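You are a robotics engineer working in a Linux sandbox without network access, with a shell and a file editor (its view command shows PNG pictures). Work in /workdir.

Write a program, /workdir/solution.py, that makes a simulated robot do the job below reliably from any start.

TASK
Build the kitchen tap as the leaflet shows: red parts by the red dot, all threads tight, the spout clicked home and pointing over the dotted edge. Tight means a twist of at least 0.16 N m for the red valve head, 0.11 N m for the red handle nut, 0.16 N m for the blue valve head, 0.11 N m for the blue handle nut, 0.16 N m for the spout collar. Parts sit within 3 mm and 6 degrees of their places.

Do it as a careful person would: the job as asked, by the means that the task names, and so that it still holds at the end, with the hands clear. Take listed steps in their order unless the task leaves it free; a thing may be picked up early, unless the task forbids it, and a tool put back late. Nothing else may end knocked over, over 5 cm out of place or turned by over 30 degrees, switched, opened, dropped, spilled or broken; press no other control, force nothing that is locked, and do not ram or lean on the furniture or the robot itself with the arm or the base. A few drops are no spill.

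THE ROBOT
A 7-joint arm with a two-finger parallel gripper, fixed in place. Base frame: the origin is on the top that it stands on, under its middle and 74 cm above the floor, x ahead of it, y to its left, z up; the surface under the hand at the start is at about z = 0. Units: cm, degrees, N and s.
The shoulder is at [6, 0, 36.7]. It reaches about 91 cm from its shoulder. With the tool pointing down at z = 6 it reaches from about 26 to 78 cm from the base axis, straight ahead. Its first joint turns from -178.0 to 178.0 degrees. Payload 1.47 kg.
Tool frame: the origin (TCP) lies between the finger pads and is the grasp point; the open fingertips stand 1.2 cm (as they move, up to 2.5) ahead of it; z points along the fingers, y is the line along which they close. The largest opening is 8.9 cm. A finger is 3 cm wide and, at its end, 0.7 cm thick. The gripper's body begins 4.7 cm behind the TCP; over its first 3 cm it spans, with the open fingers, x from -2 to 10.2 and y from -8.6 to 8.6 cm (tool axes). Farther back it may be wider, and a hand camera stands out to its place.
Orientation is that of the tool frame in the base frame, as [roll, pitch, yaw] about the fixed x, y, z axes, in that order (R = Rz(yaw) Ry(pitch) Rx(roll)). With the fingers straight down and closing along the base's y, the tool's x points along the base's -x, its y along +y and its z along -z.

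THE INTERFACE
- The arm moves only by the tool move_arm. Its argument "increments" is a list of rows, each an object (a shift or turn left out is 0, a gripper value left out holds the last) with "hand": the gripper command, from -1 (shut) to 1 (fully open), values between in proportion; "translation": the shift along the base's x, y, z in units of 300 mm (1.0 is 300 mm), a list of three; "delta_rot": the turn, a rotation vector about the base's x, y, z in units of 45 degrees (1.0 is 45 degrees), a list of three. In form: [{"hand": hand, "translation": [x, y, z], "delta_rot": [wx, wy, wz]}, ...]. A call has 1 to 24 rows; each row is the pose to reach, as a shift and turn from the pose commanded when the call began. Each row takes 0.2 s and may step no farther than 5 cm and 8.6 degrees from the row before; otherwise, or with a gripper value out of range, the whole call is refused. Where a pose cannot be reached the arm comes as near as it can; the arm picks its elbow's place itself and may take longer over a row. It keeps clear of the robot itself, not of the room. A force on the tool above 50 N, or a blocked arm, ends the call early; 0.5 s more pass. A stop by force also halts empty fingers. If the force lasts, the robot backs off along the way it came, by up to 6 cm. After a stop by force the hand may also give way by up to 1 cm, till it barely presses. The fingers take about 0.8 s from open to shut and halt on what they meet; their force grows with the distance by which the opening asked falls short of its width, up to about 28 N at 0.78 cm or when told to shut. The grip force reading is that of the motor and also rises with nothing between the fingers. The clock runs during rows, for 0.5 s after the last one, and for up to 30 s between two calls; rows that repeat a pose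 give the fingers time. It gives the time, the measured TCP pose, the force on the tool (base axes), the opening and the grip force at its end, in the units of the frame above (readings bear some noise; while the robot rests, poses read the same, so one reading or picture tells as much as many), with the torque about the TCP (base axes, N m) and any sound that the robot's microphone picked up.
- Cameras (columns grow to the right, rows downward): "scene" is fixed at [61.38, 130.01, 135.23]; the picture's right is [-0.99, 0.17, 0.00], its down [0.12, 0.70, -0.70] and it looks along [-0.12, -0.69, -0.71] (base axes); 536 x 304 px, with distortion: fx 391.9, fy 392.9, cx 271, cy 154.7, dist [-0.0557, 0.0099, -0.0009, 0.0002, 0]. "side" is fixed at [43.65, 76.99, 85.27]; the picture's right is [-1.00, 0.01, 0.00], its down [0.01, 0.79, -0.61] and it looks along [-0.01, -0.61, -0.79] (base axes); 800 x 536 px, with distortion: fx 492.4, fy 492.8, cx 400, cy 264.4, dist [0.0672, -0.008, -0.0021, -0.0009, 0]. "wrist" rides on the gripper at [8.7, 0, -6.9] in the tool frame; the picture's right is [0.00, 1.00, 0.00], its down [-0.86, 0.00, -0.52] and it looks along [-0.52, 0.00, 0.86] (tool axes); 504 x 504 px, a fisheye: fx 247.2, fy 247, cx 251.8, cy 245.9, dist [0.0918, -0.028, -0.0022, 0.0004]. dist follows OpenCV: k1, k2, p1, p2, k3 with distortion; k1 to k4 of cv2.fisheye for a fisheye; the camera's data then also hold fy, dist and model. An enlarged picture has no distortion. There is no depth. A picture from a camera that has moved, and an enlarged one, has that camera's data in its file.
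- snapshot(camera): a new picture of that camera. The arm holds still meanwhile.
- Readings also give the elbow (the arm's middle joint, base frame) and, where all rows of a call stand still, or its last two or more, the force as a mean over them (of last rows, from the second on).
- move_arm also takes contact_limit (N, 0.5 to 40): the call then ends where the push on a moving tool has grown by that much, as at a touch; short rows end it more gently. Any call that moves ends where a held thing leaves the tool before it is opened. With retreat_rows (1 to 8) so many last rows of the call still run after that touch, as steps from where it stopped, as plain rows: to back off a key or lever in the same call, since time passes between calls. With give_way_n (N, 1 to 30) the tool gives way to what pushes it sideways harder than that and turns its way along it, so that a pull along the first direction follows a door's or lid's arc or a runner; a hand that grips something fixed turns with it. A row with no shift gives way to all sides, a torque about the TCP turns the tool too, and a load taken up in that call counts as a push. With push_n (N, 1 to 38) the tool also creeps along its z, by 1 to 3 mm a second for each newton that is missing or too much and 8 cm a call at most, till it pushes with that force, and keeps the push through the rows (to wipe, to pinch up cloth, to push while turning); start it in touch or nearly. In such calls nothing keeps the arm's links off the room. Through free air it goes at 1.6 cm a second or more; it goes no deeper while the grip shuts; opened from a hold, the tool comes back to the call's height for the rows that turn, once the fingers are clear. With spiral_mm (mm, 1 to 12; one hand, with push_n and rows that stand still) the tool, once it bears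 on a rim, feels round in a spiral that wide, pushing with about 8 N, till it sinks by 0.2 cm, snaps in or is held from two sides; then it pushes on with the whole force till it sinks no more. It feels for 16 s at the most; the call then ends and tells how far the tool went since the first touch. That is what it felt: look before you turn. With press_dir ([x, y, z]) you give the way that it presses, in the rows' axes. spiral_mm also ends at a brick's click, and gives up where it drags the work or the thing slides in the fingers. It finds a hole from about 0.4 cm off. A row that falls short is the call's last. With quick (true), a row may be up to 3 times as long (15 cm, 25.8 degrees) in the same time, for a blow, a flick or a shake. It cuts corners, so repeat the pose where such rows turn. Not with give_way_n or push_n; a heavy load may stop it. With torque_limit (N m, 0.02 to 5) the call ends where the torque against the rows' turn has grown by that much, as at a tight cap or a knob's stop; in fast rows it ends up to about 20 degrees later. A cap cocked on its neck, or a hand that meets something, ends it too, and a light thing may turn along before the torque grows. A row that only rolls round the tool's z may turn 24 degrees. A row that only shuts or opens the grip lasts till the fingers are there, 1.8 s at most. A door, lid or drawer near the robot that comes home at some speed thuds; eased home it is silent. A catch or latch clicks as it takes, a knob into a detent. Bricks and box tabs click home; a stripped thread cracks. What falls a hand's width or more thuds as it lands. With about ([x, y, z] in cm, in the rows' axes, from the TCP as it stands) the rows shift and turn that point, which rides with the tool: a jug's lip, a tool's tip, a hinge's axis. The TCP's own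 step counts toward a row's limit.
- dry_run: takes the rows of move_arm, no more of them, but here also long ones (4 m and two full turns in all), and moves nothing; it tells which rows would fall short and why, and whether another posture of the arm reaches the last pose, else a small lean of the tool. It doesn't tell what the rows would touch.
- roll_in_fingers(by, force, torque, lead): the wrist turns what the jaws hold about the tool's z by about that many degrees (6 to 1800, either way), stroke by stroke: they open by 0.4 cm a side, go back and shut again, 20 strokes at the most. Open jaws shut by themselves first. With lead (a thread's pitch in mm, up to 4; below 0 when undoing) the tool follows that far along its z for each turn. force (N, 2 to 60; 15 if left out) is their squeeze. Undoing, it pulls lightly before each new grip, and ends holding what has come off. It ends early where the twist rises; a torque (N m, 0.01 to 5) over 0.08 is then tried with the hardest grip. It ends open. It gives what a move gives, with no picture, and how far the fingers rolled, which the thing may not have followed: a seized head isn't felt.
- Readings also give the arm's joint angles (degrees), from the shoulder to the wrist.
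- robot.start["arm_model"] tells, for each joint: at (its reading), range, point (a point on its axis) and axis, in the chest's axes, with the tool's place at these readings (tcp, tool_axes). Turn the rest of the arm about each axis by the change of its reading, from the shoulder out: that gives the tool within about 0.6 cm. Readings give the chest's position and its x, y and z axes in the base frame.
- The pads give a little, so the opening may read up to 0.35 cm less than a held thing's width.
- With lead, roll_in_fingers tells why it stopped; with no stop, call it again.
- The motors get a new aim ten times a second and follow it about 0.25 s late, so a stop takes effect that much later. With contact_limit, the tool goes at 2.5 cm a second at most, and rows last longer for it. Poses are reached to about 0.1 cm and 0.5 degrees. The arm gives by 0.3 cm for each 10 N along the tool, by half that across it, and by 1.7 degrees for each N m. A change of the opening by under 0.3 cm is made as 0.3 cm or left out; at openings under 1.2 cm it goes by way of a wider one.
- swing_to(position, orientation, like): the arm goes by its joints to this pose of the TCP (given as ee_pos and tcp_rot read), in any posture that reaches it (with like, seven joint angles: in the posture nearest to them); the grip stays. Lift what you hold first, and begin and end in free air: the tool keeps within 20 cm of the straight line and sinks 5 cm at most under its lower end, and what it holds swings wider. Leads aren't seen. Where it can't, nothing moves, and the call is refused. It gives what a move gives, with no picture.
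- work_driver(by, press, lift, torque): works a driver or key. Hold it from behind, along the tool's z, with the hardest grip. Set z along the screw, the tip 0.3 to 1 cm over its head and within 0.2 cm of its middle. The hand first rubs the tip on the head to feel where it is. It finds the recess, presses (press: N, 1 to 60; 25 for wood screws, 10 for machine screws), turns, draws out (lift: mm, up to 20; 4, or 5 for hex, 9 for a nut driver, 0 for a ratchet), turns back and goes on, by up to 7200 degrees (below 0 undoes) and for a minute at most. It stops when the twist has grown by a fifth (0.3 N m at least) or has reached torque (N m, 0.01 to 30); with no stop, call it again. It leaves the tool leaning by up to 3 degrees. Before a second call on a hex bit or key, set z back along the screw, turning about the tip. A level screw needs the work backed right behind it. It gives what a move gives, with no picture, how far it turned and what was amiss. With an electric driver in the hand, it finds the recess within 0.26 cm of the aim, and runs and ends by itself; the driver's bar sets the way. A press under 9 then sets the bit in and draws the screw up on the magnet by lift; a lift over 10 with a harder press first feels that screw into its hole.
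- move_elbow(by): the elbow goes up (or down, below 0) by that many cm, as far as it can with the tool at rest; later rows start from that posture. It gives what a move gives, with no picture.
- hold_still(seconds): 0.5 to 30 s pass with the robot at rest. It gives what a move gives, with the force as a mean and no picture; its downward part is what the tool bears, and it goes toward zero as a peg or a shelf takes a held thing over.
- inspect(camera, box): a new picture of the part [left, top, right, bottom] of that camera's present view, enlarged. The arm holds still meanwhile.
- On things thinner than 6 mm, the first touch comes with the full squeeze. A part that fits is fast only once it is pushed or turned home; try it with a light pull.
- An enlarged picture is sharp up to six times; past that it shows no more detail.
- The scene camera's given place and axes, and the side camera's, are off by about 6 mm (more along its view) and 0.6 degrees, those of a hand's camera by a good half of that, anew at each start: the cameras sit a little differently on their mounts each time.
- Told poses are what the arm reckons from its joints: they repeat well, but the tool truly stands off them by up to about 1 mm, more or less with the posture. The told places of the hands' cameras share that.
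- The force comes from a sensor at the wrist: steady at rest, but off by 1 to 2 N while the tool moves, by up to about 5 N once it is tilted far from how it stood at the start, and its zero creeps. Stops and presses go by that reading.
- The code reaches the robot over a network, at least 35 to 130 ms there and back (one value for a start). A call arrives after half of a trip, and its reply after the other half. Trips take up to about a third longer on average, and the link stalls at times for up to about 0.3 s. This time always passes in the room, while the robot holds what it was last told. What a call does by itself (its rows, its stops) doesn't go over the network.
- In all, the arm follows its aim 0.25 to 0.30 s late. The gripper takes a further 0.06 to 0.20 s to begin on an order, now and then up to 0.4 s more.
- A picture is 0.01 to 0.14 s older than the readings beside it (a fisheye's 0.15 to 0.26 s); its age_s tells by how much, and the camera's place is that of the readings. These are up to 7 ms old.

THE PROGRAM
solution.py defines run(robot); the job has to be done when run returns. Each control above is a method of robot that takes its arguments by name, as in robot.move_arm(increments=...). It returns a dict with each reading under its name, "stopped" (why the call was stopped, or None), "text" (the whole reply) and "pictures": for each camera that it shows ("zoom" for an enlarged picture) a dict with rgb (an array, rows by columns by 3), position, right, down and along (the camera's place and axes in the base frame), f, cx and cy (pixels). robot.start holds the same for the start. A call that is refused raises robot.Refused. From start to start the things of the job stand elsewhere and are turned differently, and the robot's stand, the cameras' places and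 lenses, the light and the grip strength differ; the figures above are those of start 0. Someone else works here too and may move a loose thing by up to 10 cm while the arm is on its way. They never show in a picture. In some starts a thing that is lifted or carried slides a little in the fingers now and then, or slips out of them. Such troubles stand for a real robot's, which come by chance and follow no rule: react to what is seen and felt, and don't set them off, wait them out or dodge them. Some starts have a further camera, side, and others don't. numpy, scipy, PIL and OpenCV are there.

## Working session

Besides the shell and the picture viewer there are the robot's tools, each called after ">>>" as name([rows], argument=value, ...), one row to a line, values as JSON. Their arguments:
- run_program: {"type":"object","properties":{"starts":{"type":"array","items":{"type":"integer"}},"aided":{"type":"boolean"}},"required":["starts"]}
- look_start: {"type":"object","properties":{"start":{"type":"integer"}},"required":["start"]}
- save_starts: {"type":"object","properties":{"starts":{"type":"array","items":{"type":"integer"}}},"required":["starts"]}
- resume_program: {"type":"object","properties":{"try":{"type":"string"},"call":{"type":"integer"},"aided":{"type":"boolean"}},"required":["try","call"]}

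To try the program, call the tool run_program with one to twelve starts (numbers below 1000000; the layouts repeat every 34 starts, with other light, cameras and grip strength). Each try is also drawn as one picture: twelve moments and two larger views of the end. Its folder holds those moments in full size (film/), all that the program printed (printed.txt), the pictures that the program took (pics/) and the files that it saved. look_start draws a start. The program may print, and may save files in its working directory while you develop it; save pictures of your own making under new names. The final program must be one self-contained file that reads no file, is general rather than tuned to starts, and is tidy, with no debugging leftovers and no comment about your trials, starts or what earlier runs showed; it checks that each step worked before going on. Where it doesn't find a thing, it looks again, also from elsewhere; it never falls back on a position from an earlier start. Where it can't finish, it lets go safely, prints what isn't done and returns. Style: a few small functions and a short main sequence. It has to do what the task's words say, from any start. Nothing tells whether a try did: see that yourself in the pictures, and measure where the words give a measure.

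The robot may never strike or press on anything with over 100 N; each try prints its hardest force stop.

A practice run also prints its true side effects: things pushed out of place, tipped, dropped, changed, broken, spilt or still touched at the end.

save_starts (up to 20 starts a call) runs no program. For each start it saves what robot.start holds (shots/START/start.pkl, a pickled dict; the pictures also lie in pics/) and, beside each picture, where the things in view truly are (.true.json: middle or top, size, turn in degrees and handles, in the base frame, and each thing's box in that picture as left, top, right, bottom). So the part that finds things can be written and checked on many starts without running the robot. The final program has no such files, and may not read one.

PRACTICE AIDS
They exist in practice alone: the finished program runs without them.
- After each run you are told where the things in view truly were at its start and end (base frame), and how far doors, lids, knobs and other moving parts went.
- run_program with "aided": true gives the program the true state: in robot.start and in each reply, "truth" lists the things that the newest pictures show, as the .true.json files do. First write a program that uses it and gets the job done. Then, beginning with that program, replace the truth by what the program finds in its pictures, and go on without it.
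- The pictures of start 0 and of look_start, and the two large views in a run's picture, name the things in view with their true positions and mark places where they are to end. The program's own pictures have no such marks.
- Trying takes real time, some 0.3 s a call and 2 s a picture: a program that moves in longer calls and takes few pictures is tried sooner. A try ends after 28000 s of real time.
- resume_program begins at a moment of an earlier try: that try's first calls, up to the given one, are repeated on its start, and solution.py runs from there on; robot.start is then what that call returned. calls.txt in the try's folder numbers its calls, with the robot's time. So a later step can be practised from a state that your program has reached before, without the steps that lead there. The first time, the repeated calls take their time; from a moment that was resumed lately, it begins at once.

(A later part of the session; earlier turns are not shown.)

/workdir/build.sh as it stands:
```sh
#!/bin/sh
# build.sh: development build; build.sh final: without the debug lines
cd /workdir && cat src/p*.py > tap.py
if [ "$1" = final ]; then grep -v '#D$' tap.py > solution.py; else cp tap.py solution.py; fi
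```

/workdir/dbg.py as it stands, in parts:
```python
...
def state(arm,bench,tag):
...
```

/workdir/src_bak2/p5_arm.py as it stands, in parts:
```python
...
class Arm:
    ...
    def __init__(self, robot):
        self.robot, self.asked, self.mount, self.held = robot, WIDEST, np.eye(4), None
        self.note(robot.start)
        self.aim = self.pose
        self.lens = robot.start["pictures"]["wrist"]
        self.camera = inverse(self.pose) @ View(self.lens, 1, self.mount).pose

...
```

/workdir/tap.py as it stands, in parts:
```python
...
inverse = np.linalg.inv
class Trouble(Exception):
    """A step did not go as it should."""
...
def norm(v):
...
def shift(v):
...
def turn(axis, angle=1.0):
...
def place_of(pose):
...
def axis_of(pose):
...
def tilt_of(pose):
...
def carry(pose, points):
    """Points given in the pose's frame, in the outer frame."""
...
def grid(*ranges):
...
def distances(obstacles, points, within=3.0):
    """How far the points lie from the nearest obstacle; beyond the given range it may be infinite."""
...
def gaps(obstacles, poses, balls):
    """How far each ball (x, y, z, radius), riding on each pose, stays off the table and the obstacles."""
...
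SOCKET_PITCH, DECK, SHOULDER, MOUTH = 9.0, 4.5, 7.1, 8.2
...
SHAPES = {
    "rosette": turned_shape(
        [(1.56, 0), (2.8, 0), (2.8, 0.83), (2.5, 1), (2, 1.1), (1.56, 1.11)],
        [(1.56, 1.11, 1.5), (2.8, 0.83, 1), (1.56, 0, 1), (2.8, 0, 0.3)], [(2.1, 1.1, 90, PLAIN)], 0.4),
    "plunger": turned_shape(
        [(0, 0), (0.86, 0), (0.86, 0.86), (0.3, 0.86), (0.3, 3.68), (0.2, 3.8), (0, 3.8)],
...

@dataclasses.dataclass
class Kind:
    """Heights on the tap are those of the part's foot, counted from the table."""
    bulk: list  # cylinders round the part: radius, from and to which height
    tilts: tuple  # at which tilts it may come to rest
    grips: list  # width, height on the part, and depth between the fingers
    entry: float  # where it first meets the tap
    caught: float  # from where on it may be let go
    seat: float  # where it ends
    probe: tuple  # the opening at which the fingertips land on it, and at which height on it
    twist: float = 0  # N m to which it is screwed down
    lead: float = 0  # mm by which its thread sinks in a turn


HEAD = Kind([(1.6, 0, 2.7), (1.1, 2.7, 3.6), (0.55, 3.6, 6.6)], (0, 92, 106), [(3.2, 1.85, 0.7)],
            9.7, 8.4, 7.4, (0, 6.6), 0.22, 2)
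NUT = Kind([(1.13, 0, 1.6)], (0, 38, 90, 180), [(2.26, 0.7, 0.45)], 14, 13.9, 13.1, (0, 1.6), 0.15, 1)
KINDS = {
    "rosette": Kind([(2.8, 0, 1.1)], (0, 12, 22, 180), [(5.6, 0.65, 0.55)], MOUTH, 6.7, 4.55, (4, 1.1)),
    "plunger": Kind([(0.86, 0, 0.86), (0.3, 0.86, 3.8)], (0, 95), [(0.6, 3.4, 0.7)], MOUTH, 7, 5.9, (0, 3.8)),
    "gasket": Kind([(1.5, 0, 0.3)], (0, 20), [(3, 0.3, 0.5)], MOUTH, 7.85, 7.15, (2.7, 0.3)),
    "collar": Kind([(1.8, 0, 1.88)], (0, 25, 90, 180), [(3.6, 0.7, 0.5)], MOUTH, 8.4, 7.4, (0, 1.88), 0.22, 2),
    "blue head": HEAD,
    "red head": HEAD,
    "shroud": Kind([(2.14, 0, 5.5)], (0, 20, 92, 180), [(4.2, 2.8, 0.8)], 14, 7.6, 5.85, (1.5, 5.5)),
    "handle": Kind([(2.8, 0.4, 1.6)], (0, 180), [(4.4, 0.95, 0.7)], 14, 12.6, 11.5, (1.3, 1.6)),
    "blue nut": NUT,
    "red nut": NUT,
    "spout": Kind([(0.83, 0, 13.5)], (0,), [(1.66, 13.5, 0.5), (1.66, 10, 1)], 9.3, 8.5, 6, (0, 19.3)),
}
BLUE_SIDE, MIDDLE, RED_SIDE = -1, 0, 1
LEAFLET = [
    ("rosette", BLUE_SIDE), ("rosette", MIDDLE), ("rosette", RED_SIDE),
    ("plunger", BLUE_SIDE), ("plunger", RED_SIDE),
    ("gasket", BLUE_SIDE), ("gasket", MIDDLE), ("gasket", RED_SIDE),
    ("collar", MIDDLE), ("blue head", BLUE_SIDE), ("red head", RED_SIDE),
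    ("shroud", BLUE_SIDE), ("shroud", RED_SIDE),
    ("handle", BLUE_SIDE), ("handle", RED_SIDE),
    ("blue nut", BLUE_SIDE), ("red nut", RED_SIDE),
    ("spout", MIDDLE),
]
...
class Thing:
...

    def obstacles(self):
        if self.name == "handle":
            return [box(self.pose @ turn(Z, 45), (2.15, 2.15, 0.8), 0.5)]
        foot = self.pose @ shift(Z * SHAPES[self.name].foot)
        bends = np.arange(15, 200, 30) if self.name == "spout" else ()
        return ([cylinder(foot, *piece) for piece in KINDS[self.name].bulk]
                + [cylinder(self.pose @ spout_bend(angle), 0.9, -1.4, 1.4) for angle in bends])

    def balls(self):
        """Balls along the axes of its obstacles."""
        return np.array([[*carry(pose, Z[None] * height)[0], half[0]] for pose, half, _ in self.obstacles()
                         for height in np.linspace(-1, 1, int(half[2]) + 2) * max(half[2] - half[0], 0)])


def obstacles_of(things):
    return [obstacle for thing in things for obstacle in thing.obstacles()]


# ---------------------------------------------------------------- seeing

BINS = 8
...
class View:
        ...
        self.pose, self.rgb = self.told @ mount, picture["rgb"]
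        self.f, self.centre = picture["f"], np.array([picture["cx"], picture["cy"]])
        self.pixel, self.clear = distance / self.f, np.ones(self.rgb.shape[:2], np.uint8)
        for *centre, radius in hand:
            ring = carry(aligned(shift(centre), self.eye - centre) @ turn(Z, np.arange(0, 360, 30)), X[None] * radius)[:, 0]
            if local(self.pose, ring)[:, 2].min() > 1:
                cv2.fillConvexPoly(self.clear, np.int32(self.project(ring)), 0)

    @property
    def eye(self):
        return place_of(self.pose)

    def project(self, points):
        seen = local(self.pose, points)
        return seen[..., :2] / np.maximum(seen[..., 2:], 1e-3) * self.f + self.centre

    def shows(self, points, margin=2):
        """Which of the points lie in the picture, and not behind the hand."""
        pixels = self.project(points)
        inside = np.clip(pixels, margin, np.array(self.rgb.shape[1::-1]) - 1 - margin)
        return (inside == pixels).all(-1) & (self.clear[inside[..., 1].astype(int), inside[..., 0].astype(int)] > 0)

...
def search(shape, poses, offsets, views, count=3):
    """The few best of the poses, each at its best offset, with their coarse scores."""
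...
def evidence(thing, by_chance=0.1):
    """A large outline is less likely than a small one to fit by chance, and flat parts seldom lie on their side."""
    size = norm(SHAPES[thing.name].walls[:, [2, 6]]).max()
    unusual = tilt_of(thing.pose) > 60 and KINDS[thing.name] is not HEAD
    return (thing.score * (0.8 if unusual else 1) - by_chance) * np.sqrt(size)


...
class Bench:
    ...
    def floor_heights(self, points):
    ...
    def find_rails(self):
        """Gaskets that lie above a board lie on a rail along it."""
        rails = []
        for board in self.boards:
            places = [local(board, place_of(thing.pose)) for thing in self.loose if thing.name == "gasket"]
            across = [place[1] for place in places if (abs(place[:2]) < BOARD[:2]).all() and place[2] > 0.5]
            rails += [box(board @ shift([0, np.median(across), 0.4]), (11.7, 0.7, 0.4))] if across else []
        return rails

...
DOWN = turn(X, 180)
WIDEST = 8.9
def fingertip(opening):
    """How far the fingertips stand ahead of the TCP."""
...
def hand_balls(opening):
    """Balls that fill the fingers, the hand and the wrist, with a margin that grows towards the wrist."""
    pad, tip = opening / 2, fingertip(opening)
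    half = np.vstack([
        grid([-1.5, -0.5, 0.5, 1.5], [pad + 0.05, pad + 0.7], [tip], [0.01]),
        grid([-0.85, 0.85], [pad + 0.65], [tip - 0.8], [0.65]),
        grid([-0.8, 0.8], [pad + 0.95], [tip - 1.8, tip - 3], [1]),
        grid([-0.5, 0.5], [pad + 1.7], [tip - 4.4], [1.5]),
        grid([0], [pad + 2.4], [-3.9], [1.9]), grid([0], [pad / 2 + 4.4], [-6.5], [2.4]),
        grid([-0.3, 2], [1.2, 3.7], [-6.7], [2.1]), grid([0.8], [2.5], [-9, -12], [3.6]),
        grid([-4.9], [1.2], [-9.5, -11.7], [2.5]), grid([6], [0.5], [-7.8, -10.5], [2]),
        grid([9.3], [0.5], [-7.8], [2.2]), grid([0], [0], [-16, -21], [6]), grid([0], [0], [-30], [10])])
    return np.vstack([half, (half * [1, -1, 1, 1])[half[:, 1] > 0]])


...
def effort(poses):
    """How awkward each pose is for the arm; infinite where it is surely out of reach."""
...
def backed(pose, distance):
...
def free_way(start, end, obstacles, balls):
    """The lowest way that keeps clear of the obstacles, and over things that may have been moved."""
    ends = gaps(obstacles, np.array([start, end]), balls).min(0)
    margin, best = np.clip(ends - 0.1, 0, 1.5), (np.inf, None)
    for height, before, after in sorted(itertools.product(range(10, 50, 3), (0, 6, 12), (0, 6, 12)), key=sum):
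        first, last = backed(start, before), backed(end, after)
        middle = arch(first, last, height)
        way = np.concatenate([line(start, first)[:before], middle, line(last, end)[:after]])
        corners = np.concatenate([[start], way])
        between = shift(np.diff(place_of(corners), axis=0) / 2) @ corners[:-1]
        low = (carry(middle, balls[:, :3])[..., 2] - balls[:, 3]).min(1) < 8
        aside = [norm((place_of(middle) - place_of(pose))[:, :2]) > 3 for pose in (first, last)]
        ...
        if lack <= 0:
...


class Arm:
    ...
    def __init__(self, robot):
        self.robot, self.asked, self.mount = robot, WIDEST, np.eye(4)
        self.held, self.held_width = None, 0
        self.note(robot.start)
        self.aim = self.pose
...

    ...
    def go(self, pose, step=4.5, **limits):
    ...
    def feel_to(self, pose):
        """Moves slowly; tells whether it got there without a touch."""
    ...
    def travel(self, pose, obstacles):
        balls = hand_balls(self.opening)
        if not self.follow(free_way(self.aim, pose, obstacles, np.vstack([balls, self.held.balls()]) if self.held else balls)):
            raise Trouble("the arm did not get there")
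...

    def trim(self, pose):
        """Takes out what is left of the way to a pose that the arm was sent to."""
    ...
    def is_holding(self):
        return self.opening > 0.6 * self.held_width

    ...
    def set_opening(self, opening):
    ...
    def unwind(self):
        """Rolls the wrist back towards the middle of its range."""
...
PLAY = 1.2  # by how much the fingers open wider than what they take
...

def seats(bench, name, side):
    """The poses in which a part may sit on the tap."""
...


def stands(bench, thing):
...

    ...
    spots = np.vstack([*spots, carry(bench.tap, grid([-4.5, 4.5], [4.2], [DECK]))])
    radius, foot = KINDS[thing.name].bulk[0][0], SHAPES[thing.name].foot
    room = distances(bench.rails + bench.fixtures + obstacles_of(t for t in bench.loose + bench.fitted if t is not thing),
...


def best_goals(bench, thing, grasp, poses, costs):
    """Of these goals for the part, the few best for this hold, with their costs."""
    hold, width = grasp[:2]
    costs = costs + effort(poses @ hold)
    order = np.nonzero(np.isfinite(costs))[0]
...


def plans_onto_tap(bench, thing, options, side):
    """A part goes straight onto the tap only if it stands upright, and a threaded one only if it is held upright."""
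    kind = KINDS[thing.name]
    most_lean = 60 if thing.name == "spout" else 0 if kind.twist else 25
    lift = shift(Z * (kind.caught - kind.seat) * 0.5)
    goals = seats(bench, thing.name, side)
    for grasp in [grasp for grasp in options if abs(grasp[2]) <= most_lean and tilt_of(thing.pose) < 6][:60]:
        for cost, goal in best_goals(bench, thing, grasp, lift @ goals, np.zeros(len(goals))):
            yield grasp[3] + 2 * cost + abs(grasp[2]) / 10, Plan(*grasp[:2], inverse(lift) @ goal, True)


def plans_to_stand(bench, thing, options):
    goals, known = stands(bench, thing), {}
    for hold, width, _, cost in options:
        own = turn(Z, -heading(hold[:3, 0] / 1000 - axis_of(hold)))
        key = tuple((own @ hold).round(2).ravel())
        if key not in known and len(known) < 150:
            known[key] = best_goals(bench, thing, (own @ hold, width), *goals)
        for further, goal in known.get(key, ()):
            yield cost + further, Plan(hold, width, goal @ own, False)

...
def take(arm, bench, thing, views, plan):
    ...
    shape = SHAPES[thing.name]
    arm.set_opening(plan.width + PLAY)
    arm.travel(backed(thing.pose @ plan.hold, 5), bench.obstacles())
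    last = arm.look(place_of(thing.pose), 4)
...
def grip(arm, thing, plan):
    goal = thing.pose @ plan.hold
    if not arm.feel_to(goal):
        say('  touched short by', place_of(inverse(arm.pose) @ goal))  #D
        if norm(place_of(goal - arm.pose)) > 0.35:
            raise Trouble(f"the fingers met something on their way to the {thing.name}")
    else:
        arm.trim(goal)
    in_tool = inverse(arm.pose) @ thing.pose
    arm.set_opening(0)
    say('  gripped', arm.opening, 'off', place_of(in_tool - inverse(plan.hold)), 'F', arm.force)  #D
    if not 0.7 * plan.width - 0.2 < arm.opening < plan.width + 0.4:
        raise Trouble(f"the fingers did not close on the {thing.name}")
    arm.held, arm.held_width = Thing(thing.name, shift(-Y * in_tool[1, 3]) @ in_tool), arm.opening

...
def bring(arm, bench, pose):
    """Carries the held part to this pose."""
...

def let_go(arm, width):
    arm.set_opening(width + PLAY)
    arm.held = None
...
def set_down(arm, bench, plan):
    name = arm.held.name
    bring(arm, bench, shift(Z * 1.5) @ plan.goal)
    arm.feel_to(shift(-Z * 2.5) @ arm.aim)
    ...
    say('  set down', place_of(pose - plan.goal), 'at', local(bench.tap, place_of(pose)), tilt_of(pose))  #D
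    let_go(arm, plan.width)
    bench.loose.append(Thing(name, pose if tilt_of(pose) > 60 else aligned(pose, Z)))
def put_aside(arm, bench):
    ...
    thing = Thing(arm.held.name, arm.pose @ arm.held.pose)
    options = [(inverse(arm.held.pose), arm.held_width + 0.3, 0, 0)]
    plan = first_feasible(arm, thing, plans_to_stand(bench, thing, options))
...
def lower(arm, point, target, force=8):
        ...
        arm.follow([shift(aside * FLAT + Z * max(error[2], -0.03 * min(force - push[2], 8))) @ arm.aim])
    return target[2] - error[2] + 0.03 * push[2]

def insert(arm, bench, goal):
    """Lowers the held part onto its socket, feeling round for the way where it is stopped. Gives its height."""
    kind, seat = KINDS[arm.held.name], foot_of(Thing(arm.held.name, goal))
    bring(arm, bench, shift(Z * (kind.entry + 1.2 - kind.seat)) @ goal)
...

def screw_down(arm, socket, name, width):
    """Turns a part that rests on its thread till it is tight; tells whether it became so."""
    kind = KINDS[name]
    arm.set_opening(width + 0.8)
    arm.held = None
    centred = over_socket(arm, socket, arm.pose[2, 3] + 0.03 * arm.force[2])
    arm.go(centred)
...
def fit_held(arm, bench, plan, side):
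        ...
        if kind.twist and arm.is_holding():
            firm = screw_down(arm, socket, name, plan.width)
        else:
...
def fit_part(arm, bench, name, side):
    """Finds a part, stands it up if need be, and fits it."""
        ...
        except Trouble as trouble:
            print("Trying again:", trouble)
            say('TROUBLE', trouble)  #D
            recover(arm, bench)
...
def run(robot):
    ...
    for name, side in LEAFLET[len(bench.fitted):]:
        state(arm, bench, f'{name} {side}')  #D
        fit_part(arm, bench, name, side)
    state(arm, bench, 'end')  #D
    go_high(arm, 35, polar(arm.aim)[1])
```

```bash
cd /workdir; python3 - <<'E'
import re
def edit(f,*pairs):
    p='/workdir/src/'+f; s=open(p).read()
    for a,b in pairs:
        assert a in s,(f,a)
        s=s.replace(a,b)
    open(p,'w').write(s)
open('/workdir/ed.py','w').write('''def edit(f,*pairs):
    import glob
    p=glob.glob('/workdir/src/'+f+'*')[0]; s=open(p).read()
    for a,b in pairs:
        assert a in s,(f,a)
        s=s.replace(a,b)
    open(p,'w').write(s)
def between(f,a,b,new):
    import glob
    p=glob.glob('/workdir/src/'+f+'*')[0]; s=open(p).read(); i=s.index(a); j=s.index(b,i) if b else len(s)
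    open(p,'w').write(s[:i]+new+s[j:])
''')
from ed import *
between('p2','@dataclasses.dataclass\nclass Kind','BLUE_SIDE, MIDDLE','''@dataclasses.dataclass
class Kind:
    """Heights on the tap are those of the part's foot, counted from the table."""
    bulk: list  # cylinders round the part: radius, from and to which height
    tilts: tuple  # at which tilts it may come to rest
    width: float  # between the fingers
    grips: list  # height on the part, and depth between the fingers
    entry: float  # where it first meets the tap
    caught: float  # from where on it may be let go
    seat: float  # where it ends
    probe: tuple  # the opening at which the fingertips land on it, and at which height on it
    twist: float = 0  # N m to which it is screwed down
    lead: float = 0  # mm by which its thread sinks in a turn
    pinch: float = 0  # the opening asked to hold it


HEAD = Kind([(1.6, 0, 2.7), (1.1, 2.7, 3.6), (0.55, 3.6, 6.6)], (0, 92, 106), 3.2, [(1.85, 0.7)],
            9.7, 8.4, 7.4, (0, 6.6), 0.22, 2)
NUT = Kind([(1.13, 0, 1.6)], (0, 38, 90, 180), 2.26, [(0.7, 0.45)], 14, 13.9, 13.1, (0, 1.6), 0.15, 1)
KINDS = {
    "rosette": Kind([(2.8, 0, 1.1)], (0, 12, 22, 180), 5.6, [(0.65, 0.55)], MOUTH, 6.7, 4.7, (4, 1.1)),
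    "plunger": Kind([(0.86, 0, 0.86), (0.3, 0.86, 3.8)], (0, 95), 0.6, [(3.4, 0.7)], MOUTH, 7, 5.9, (0, 3.8)),
    "gasket": Kind([(1.5, 0, 0.3)], (0, 20), 3, [(0.3, 0.4)], MOUTH, 7.85, 7.15, (2.7, 0.3), pinch=2.6),
    "collar": Kind([(1.8, 0, 1.88)], (0, 25, 90, 180), 3.6, [(0.7, 0.5)], MOUTH, 8.4, 7.4, (0, 1.88), 0.22, 2),
    "blue head": HEAD,
    "red head": HEAD,
    "shroud": Kind([(2.14, 0, 5.5)], (0, 20, 92, 180), 4.2, [(2.8, 0.8)], 14, 7.6, 5.85, (1.5, 5.5)),
    "handle": Kind([(2.8, 0.4, 1.6)], (0, 180), 4.4, [(0.95, 0.7)], 14, 12.6, 11.5, (1.3, 1.6)),
    "blue nut": NUT,
    "red nut": NUT,
    "spout": Kind([(0.83, 0, 13.5)], (0,), 1.66, [(13.5, 0.5), (10, 1)], 9.3, 8.5, 6, (0, 19.3)),
}
''')
edit('p2',('''    def obstacles(self):
        if self.name == "handle":''','''    @property
    def kind(self):
        return KINDS[self.name]

    def obstacles(self):
        if self.name == "handle":'''),('for piece in KINDS[self.name].bulk]','for piece in self.kind.bulk]'),
('''* max(half[2] - half[0], 0)])
''','''* max(half[2] - half[0], 0)])

    def hull(self):
        """Small balls all over its obstacles."""
        ring = turn(Z, np.arange(0, 360, 45))[:, :3, 0]
        points = np.vstack([carry(pose, ring * half[0] + Z * height) for pose, half, _ in self.obstacles()
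                            for height in np.linspace(-1, 1, int(half[2] / 1.5) + 2) * half[2]])
        return np.column_stack([points, np.full(len(points), 0.2)])
'''))
edit('p4',("(11.7, 0.7, 0.4)","(11.7, 0.55, 0.4)"),("KINDS[thing.name] is not HEAD","thing.kind is not HEAD"))
edit('p5',("grid([-1.5, -0.5, 0.5, 1.5], [pad + 0.05, pad + 0.7], [tip], [0.01]),","grid(np.linspace(-1.5, 1.5, 7), [pad + 0.05], [tip], [0.01]), grid([-1.5, 0, 1.5], [pad + 0.7], [tip], [0.01]),"),
("np.clip(ends - 0.1, 0, 1.5)","np.minimum(ends - 0.1, 1.5)"),("self.held.balls()","self.held.hull()"),
("""        self.robot, self.asked, self.mount = robot, WIDEST, np.eye(4)
        self.held, self.held_width = None, 0
""","""        self.robot, self.asked, self.mount, self.held = robot, WIDEST, np.eye(4), None
"""),("return self.opening > 0.6 * self.held_width",'return self.opening > 0.2 and self.reply["grasp_force"] > 3'))
between('p7','@dataclasses.dataclass\nclass Plan','def seats(','''@dataclasses.dataclass
class Plan:
    hold: np.ndarray  # the tool in the part's frame
    goal: np.ndarray  # where the part is taken to
    onto_tap: bool


def holds_of(name):
    """The ways to hold a part: poses of the tool in its frame, with their leans and costs."""
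    spins = np.arange(45, 360, 90) if name == "handle" else np.arange(0, 360, 15)
    leans = [0, *np.outer([-1, 1], [7, 14, 18, *range(22, 140, 8)]).ravel()]
    ways = itertools.product((1, 0.75, 0.55, 0.35), (-1.15, -0.9, -0.5, 0, 0.5), spins, leans)
    rows = np.array([(height, depth * share, offset * np.sign(lean), spin, lean, number + (1 - share) * 5)
                     for share, offset, spin, lean in ways if lean or not offset
                     for number, (height, depth) in enumerate(KINDS[name].grips)])
    height, depth, offset, spin, lean, cost = rows.T
    poses = shift(np.outer(height + SHAPES[name].foot, Z)) @ turn(Z, spin) @ turn(Y, lean) @ DOWN
    poses = poses @ shift(np.outer(offset, X) + np.outer(depth - fingertip(KINDS[name].width), Z))
    return poses, lean, cost + offset ** 4 / 2


def crowding(obstacles, poses, opening):
    """How little room the hand has at each pose; infinite where it would touch something."""
    balls = hand_balls(opening)
    room = gaps(obstacles, poses, balls)
    wanted = np.where(balls[:, 3] > 0.1, 0.7, 0.1)
    return np.where(room.min(1) > 0, (np.maximum(1 - room / wanted, 0) ** 2).max(1) * 2, np.inf)


def grasps(bench, thing):
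    """The holds that are in reach and have room where the thing lies: hold, lean and cost."""
    holds, leans, costs = holds_of(thing.name)
    poses = thing.pose @ holds
    costs = costs + effort(poses) + (leans / 60) ** 2
    order = np.argsort(costs)[:min(np.isfinite(costs).sum(), 4000)]
    others, everything = ([obstacle for obstacle in obstacles if distances([obstacle], place_of(thing.pose)[None], 45) < 45]
                          for obstacles in (bench.obstacles(thing), bench.obstacles()))
    for obstacles, distance, play in ((others, 0, 0), (everything, 0, PLAY), (everything, 2, PLAY), (everything, 5, PLAY)):
        costs[order] += crowding(obstacles, backed(poses[order], distance), thing.kind.width + play) / 2
        order = order[np.isfinite(costs[order])]
    return [(holds[k], leans[k], costs[k]) for k in order[np.argsort(costs[order])]]


''')
edit('p7',("KINDS[thing.name].bulk","thing.kind.bulk"),("def best_goals(bench, thing, grasp, poses, costs):","def best_goals(bench, thing, hold, poses, costs):"),
("    hold, width = grasp[:2]\n    costs = costs + effort(poses @ hold)","    costs, width = costs + effort(poses @ hold), thing.kind.width"),
("""    kind = KINDS[thing.name]
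    most_lean""","""    kind = thing.kind
    most_lean"""),
("""    for grasp in [grasp for grasp in options if abs(grasp[2]) <= most_lean and tilt_of(thing.pose) < 6][:60]:
        for cost, goal in best_goals(bench, thing, grasp, lift @ goals, np.zeros(len(goals))):
            yield grasp[3] + 2 * cost + abs(grasp[2]) / 10, Plan(*grasp[:2], inverse(lift) @ goal, True)""",
"""    for hold, lean, cost in [grasp for grasp in options if abs(grasp[1]) <= most_lean and tilt_of(thing.pose) < 6][:60]:
        for further, goal in best_goals(bench, thing, hold, lift @ goals, np.zeros(len(goals))):
            yield cost + 2 * further + abs(lean) / 10, Plan(hold, inverse(lift) @ goal, True)"""),
("for hold, width, _, cost in options:","for hold, _, cost in options:"),("(own @ hold, width), *goals","own @ hold, *goals"),("Plan(hold, width, goal @ own, False)","Plan(hold, goal @ own, False)"))
edit('p8',("    arm.set_opening(plan.width + PLAY)\n    arm.travel(backed","    arm.set_opening(thing.kind.width + PLAY)\n    arm.travel(backed"),
("""    goal = thing.pose @ plan.hold
    if not arm.feel_to(goal):
        say('  touched short by', place_of(inverse(arm.pose) @ goal))  #D
        if norm(place_of(goal - arm.pose)) > 0.35:
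            raise Trouble(f"the fingers met something on their way to the {thing.name}")
    else:
        arm.trim(goal)
""","""    \"\"\"Feels its way in and shuts. For a thin gasket the fingers go on till they touch what it lies on.\"\"\"
    kind, goal = thing.kind, thing.pose @ plan.hold
    deepest = backed(goal, -0.2 * (thing.name == "gasket"))
    if arm.feel_to(deepest):
        arm.trim(deepest)
    elif place_of(inverse(arm.pose) @ goal)[2] > 0.35:
        raise Trouble(f"the fingers met something on their way to the {thing.name}")
    else:
        say('  touched short by', place_of(inverse(arm.pose) @ goal), arm.force)  #D
        arm.go(shift(Z * 0.05) @ arm.aim)
"""),("    arm.set_opening(0)\n    say('  gripped', arm.opening,","    arm.set_opening(kind.pinch)\n    say('  gripped', arm.opening, arm.reply['grasp_force'],"),
("if not 0.7 * plan.width - 0.2 < arm.opening < plan.width + 0.4:","if not (arm.is_holding() and 0.7 * kind.width - 0.2 < arm.opening < kind.width + 0.4):"),
("arm.held, arm.held_width = Thing(thing.name, shift(-Y * in_tool[1, 3]) @ in_tool), arm.opening","arm.held = Thing(thing.name, shift(-Y * in_tool[1, 3]) @ in_tool)"),
("let_go(arm, plan.width)","let_go(arm, kind.width)"),
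("    name = arm.held.name\n    bring(arm, bench, shift(Z * 1.5)","    name, kind = arm.held.name, arm.held.kind\n    bring(arm, bench, shift(Z * 1.5)"),
("[(inverse(arm.held.pose), arm.held_width + 0.3, 0, 0)]","[(inverse(arm.held.pose), 0, 0)]"),
("return target[2] - error[2] + 0.03 * push[2]","return target[2] - error[2]"),
("KINDS[arm.held.name], foot_of","arm.held.kind, foot_of"),
("def screw_down(arm, socket, name, width):","def screw_down(arm, socket, name):"),("arm.set_opening(width + 0.8)","arm.set_opening(kind.width + 0.8)"),
("arm.pose[2, 3] + 0.03 * arm.force[2])","arm.pose[2, 3])"),("    let_go(arm, width)\n    arm.unwind()","    let_go(arm, kind.width)\n    arm.unwind()"),
("screw_down(arm, socket, name, plan.width)","screw_down(arm, socket, name)"),("arm.set_opening(plan.width + PLAY)","arm.set_opening(kind.width + PLAY)"),
("""        state(arm, bench, f'{name} {side}')  #D
        fit_part(arm, bench, name, side)
""","""        state(arm, bench, f'{name} {side}')  #D
        try:  #D
            fit_part(arm, bench, name, side)
        except (RuntimeError, Lost) as e:  #D
            return print(e)  #D
"""))
edit('p8',('            print("Trying again:", trouble)\n','            print("Trying again:", trouble) if 0 else 0\n'))
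E
./build.sh; sed -i 's/msg+=f. \[{"tap"/msg+=f'"'"' [h{place_of(p.hold)[:2].round(1)} {"tap"/' s11.py; time ./py s11.py 11 16 10; grep -n "==" runs/014_start*/log.txt | cut -c1-90
```

```text
11 plunger  [h[0.2 0. ] tap tilt 0 lean 7 pick [18. -0.  7.  0.] put [47.  0.  7. -4.] rest 0 at [-9.  0.  8.]] 4.2
11 plunger  4.2
11 gasket  [h[0.9 0.9] tap tilt 0 lean 18 pick [12. -0. 18.  2.] put [48.  1. 18. -4.] rest 0 at [-9.  0.  7.]] 1.1
11 gasket  [h[-0.2  0.1] tap tilt 0 lean 22 pick [13.  2. 22. -4.] put [40. -1. 22.  4.] rest 0 at [-0.  0.  7.]] 1.6
11 gasket  [h[0.2 0.1] tap tilt 0 lean 22 pick [ 13. -20.   9.  67.] put [33.  2. 22. -6.] rest 0 at [ 9. -0.  7.]] 1.7
11 collar  NOPLAN 0.7
11 blue head  4.3
11 red head  [h[-1.8 -0. ] stand tilt 98 lean 86 pick [ 24. -10.  -7. -56.] put [28.  3. -3. 48.] rest 90 at [21.  1.  3.]] [h[-1.3 -0. ] stand tilt 90 lean 46 pick [ 27.  34. -28.  50.] put [28. -4. 46.  5.] rest 0 at [21.  1.  4.]] 20.6
11 shroud  [h[-0.3  0.6] tap tilt 0 lean 7 pick [72.  0. -7.  0.] put [46. -0. -7. -4.] rest 0 at [-9.  0.  9.]] 2.0
11 shroud  [h[-1.7  0. ] stand tilt 97 lean 70 pick [57. -2. 26.  4.] put [ 62. -51. -32. -58.] rest 9 at [-27.  -2.   4.]] 7.8
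11 red nut  [h[-0.3  0.3] stand tilt 0 lean 38 pick [ 78.  22. -31.  35.] put [ 59.  -3. -38.  -4.] rest 0 at [-27.   7.   2.]] 9.5
11 spout  [h[-0.6 -1.1] tap tilt 0 lean 22 pick [ 73. -17. -13. -53.] put [ 39. -21.  -6. -73.] rest 0 at [-0. -0. 19.]] 1.3
16 plunger  [h[0.4 0.1] tap tilt 0 lean 14 pick [16. -2. 14.  7.] put [47.  1. 14. -4.] rest 0 at [-9. -0.  8.]] 2.3
16 gasket  [h[-0.4 -0.2] tap tilt 0 lean 18 pick [13.  1. 18. -3.] put [47.  1. 18. -4.] rest 0 at [-9.  0.  7.]] 0.9
16 gasket  [h[1.2 0. ] tap tilt 0 lean 18 pick [12. -0. 18.  1.] put [41. -1. 18.  4.] rest 0 at [0. 0. 7.]] 0.7
16 gasket  [h[1. 0.] tap tilt 0 lean 14 pick [14. -8. 12. 33.] put [35.  1. 14. -6.] rest 0 at [9. 0. 7.]] 1.3
16 collar  [h[ 0. -0.] stand tilt 0 lean 30 pick [ 78.  17. -25.  35.] put [ 66.   3. -30.   6.] rest 0 at [-36.  16.   2.]] 9.3
16 red head  [h[-2.1  0.6] stand tilt 97 lean 62 pick [  23.   37.   -4. -120.] put [ 23. -47. -30. -57.] rest 6 at [21.  4.  5.]] 7.6
16 shroud  [h[-1.3  0.3] stand tilt 89 lean 70 pick [ 66. -23.  -5.  61.] put [ 62.  19. -57.  19.] rest 9 at [-27.  -2.   4.]] 8.6
16 red nut  [h[0.3 1. ] stand tilt 0 lean 54 pick [ 70. -35. -41. -40.] put [ 65.   4. -54.   4.] rest 0 at [-30.  -2.   2.]] 4.2
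16 spout  [h[-0.6 -1.1] tap tilt 0 lean 22 pick [ 73. -17. -13. -52.] put [ 39. -21.  -7. -73.] rest 0 at [ 0.  0. 19.]] 1.5
10 rosette  [h[-0.   0.7] tap tilt 0 lean 7 pick [71. -0. -7. -2.] put [48.  0. -7.  4.] rest 0 at [ 9. -0.  5.]] 1.1
10 collar  [h[0.3 0.2] stand tilt 22 lean 14 pick [36.  2. 11. 50.] put [ 26.  10. -10.  44.] rest 0 at [-30.   1.   2.]] 5.6
10 blue head  [h[-1.8  0. ] stand tilt 106 lean 70 pick [ 57.  23.  27. -38.] put [ 53. -41. -48. -40.] rest 6 at [21.  7.  5.]] 6.9
10 red head  [h[-2.1  0.6] stand tilt 108 lean 70 pick [ 45.  23.  34. -57.] put [ 53. -41. -48. -41.] rest 6 at [21.  7.  5.]] 7.6
10 shroud  [h[-0.2 -0.1] stand tilt 19 lean 7 pick [35. -2. 12. 11.] put [ 28.  -3.  -6. -24.] rest 0 at [-33.  -2.   4.]] 13.8
10 shroud  3.9
10 handle  [h[-0.2 -0.2] tap tilt 0 lean 7 pick [19. -6.  4. 54.] put [33. -1.  7.  6.] rest 0 at [-9.  0. 12.]] 1.0
10 blue nut  [h[-0.  0.] stand tilt 0 lean 22 pick [11. -2. 22.  5.] put [23.  0. 22. -0.] rest 0 at [-24.   4.   2.]] 8.2
runs/014_start0/log.txt:5:== rosette -1 clock 63.5 real 222
runs/014_start0/log.txt:47:== rosette 0 clock 256.7 real 535
runs/014_start0/log.txt:78:== rosette 1 clock 371.5 real 792
runs/014_start0/log.txt:91:== plunger -1 clock 438.2 real 938
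runs/014_start0/log.txt:103:== plunger 1 clock 495.4 real 1054
runs/014_start0/log.txt:114:== gasket -1 clock 548.5 real 1166
runs/014_start11/log.txt:7:== rosette -1 clock 74.5 real 239
runs/014_start11/log.txt:19:== rosette 0 clock 171.5 real 371
runs/014_start11/log.txt:32:== rosette 1 clock 238.2 real 478
runs/014_start11/log.txt:55:== plunger -1 clock 397.1 real 798
runs/014_start11/log.txt:66:== plunger 1 clock 457.2 real 915
runs/014_start11/log.txt:78:== gasket -1 clock 516.9 real 1028
runs/014_start12/log.txt:6:== rosette -1 clock 65.6 real 225
runs/014_start12/log.txt:20:== rosette 0 clock 158.2 real 354
runs/014_start12/log.txt:33:== rosette 1 clock 220.3 real 464
runs/014_start12/log.txt:59:== plunger -1 clock 331.7 real 676
runs/014_start12/log.txt:71:== plunger 1 clock 386.7 real 798
runs/014_start12/log.txt:85:== gasket -1 clock 443.9 real 915
runs/014_start13/log.txt:6:== rosette -1 clock 68.3 real 247
real	3m9.706s
user	3m45.479s
sys	0m1.747s
```

```bash
cd /workdir; python3 - <<'E'
from ed import *
between('p7','def holds_of','def crowding','''def holds_of(bench, thing):
    """The ways to hold a part, as deep as its floor allows: poses of the tool in its frame, their leans and costs."""
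    spins = np.arange(45, 360, 90) if thing.name == "handle" else np.arange(0, 360, 15)
    leans = [0, *np.outer([-1, 1], [7, 14, 18, *range(22, 140, 8)]).ravel()]
    ways = itertools.product((1, 0.5), (-1.15, -0.9, -0.5, 0, 0.5), spins, leans)
    rows = np.array([(height, depth, share, offset * np.sign(lean), spin, lean, number)
                     for share, offset, spin, lean in ways if lean or not offset
                     for number, (height, depth) in enumerate(thing.kind.grips)])
    height, depth, share, offset, spin, lean, cost = rows.T
    holds = shift(np.outer(height + SHAPES[thing.name].foot, Z)) @ turn(Z, spin) @ turn(Y, lean) @ DOWN
    holds = holds @ shift(np.outer(offset, X) + np.outer(depth * share - fingertip(thing.kind.width), Z))
    balls = hand_balls(thing.kind.width + PLAY)
    tips = carry(thing.pose @ holds, balls[balls[:, 3] < 0.1, :3] + Z * 0.1).reshape(-1, 3)
    sunk = np.maximum(bench.floor_heights(tips) + 0.03 - tips[:, 2], 0).reshape(len(holds), -1).max(1)
    back = sunk / np.maximum(-axis_of(thing.pose @ holds)[:, 2], 0.1)
    share = share - back / depth
    cost = np.where(share > 0.25, cost + (1 - share) * 5 + offset ** 4 / 2, np.inf)
    return holds @ shift(np.outer(-back, Z)), lean, cost


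''')
edit('p7',("holds_of(thing.name)","holds_of(bench, thing)"),("np.isfinite(costs).sum(), 4000)","np.isfinite(costs).sum(), 2500)"),("np.where(balls[:, 3] > 0.1, 0.7, 0.1)","np.where(balls[:, 3] > 0.1, 0.7, 0.05)"),("len(known) < 150","len(known) < 100"),
("key = tuple((own @ hold).round(2).ravel())","key = tuple((own @ hold).round(1).ravel())"))
edit('p8',("""        state(arm, bench, f'{name} {side}')  #D
""","""        state(arm, bench, f'{name} {side}')  #D
        if dev.skip(len(bench.fitted)):  #D
            bench.fitted.append(Thing(name, shift(-Z * 50)))  #D
            continue  #D
"""))
E
cat >> dev.py <<'E'
def skip(k):
    import json
    start=re.search(r'start(\d+)',os.getcwd()).group(1)
    return k in json.load(open('/workdir/skip.json')).get(start,[])
E
# 0-2 rosettes 3-4 plungers 5-7 gaskets 8 collar 9 blue head 10 red head 11-12 shrouds 13-14 handles 15-16 nuts 17 spout
echo '{"0":[1,2,4,7,10,12,14,16],"12":[0,1,2,4,7,10,12,14,16],"11":[0,1,2],"4":[0,1,3,5,9,11,13,15],"7":[0,1,3,5,9,11,13,15]}' > skip.json; echo "2700 6" > limit.txt
./build.sh; time ./py s11.py 11 16 2>&1 | cut -c1-250
```

```text
11 plunger  [h[0.2 0. ] tap tilt 0 lean 7 pick [18. -0.  7.  0.] put [47.  0.  7. -4.] rest 0 at [-9.  0.  8.]] 1.9
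11 gasket  [h[0.9 0.9] tap tilt 0 lean 18 pick [12. -0. 18.  2.] put [48.  1. 18. -4.] rest 0 at [-9.  0.  7.]] 0.3
11 gasket  [h[ 0.7 -0.7] tap tilt 0 lean 14 pick [ 14.   7.  12. -32.] put [41. -1. 14.  4.] rest 0 at [-0.  0.  7.]] 0.7
11 gasket  [h[0.2 0.1] tap tilt 0 lean 22 pick [ 13. -20.   9.  67.] put [33.  2. 22. -6.] rest 0 at [ 9. -0.  7.]] 0.8
11 collar  NOPLAN 0.2
11 red head  [h[-1.8 -0. ] stand tilt 98 lean 86 pick [ 24. -10.  -7. -56.] put [28.  3. -3. 48.] rest 90 at [21.  1.  3.]] [h[-1.3 -0. ] stand tilt 90 lean 46 pick [ 27.  34. -28.  50.] put [28. -4. 46.  5.] rest 0 at [21.  1.  4.]] 8.2
11 shroud  [h[-0.3  0.6] tap tilt 0 lean 7 pick [72.  0. -7.  0.] put [46. -0. -7. -4.] rest 0 at [-9.  0.  9.]] 1.5
11 shroud  [h[-1.7  0. ] stand tilt 97 lean 70 pick [57. -2. 26.  4.] put [ 62. -51. -32. -58.] rest 9 at [-27.  -2.   4.]] 5.1
11 red nut  [h[-0.3  0.3] stand tilt 0 lean 38 pick [ 78.  22. -31.  35.] put [ 59.  -3. -38.  -4.] rest 0 at [-27.   7.   2.]] 7.1
11 spout  [h[-0.6 -1.1] tap tilt 0 lean 22 pick [ 73. -17. -13. -53.] put [ 39. -21.  -6. -73.] rest 0 at [-0. -0. 19.]] 1.0
16 plunger  [h[0.4 0.1] tap tilt 0 lean 14 pick [16. -2. 14.  7.] put [47.  1. 14. -4.] rest 0 at [-9. -0.  8.]] 1.4
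16 gasket  [h[1.1 0. ] tap tilt 0 lean 14 pick [ 14.   7.  12. -31.] put [48.  1. 14. -4.] rest 0 at [-9.  0.  7.]] 0.7
16 gasket  [h[1.2 0. ] tap tilt 0 lean 18 pick [12. -0. 18.  1.] put [41. -1. 18.  4.] rest 0 at [0. 0. 7.]] 0.3
16 gasket  [h[1. 0.] tap tilt 0 lean 14 pick [14. -8. 12. 33.] put [35.  1. 14. -6.] rest 0 at [9. 0. 7.]] 0.8
16 collar  [h[ 0. -0.] stand tilt 0 lean 30 pick [ 78.  17. -25.  35.] put [ 66.   3. -30.   6.] rest 0 at [-36.  16.   2.]] 3.9
16 red head  [h[-2.1  0.6] stand tilt 97 lean 70 pick [  23.   30.   -1. -120.] put [ 49.   4. -63.   3.] rest 6 at [-21.  16.   5.]] 4.5
16 shroud  [h[-1.3  0.3] stand tilt 89 lean 70 pick [ 66. -23.  -5.  61.] put [ 62.  19. -57.  19.] rest 9 at [-27.  -2.   4.]] 5.3
16 red nut  [h[0.3 1. ] stand tilt 0 lean 54 pick [ 70. -35. -41. -40.] put [ 65.   4. -54.   4.] rest 0 at [-30.  -2.   2.]] 2.9
16 spout  [h[-0.6 -1.1] tap tilt 0 lean 22 pick [ 73. -17. -13. -52.] put [ 39. -21.  -7. -73.] rest 0 at [ 0.  0. 19.]] 1.4
real	1m11.200s
user	1m27.731s
sys	0m1.562s
```

```bash
cd /workdir; python3 - <<'E'
from ed import *
edit('p7',("""    balls = hand_balls(thing.kind.width + PLAY)
    tips = carry(thing.pose @ holds, balls[balls[:, 3] < 0.1, :3] + Z * 0.1).reshape(-1, 3)
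""","""    pads = np.outer([-1, 1], thing.kind.width / 2 + np.array([0, 0.7 + PLAY / 2])).ravel()
    tips = carry(thing.pose @ holds, grid(np.linspace(-1.5, 1.5, 25), pads, [fingertip(thing.kind.width)])).reshape(-1, 3)
"""),("cost + (1 - share) * 5 + offset ** 4 / 2","cost + (1 - share) ** 2 * 8 + offset ** 2 / 3"))
E
./build.sh; ./py s11.py 11 16 2>&1 | grep "gasket\|nut\|NOP"| cut -c1-250
```

```text
11 gasket  [h[-0.1 -0.1] tap tilt 0 lean 22 pick [11. -1. 22.  2.] put [47.  2. 22. -4.] rest 0 at [-9.  0.  7.]] 0.9
11 gasket  [h[-0.4  0.1] tap tilt 0 lean 18 pick [13.  1. 18. -4.] put [39. -1. 18.  4.] rest 0 at [-0.  0.  7.]] 1.6
11 gasket  [h[0.2 0.1] tap tilt 0 lean 22 pick [ 13. -20.   9.  67.] put [33.  2. 22. -6.] rest 0 at [ 9. -0.  7.]] 1.0
11 collar  NOPLAN 0.4
11 red nut  [h[-0.3  0.3] stand tilt 0 lean 38 pick [ 78.  22. -31.  35.] put [ 59.  -3. -38.  -4.] rest 0 at [-27.   7.   2.]] 10.1
16 gasket  [h[-0.4 -0.2] tap tilt 0 lean 18 pick [13.  1. 18. -3.] put [47.  1. 18. -4.] rest 0 at [-9.  0.  7.]] 2.1
16 gasket  [h[-0.2  0. ] tap tilt 0 lean 22 pick [11. -1. 22.  2.] put [40. -2. 22.  4.] rest 0 at [0. 0. 7.]] 0.8
16 gasket  [h[1. 0.] tap tilt 0 lean 14 pick [14. -8. 12. 33.] put [35.  1. 14. -6.] rest 0 at [9. 0. 7.]] 2.1
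16 red nut  [h[0.3 1. ] stand tilt 0 lean 54 pick [ 70. -35. -41. -40.] put [ 65.   4. -54.   4.] rest 0 at [-30.  -2.   2.]] 2.8
```

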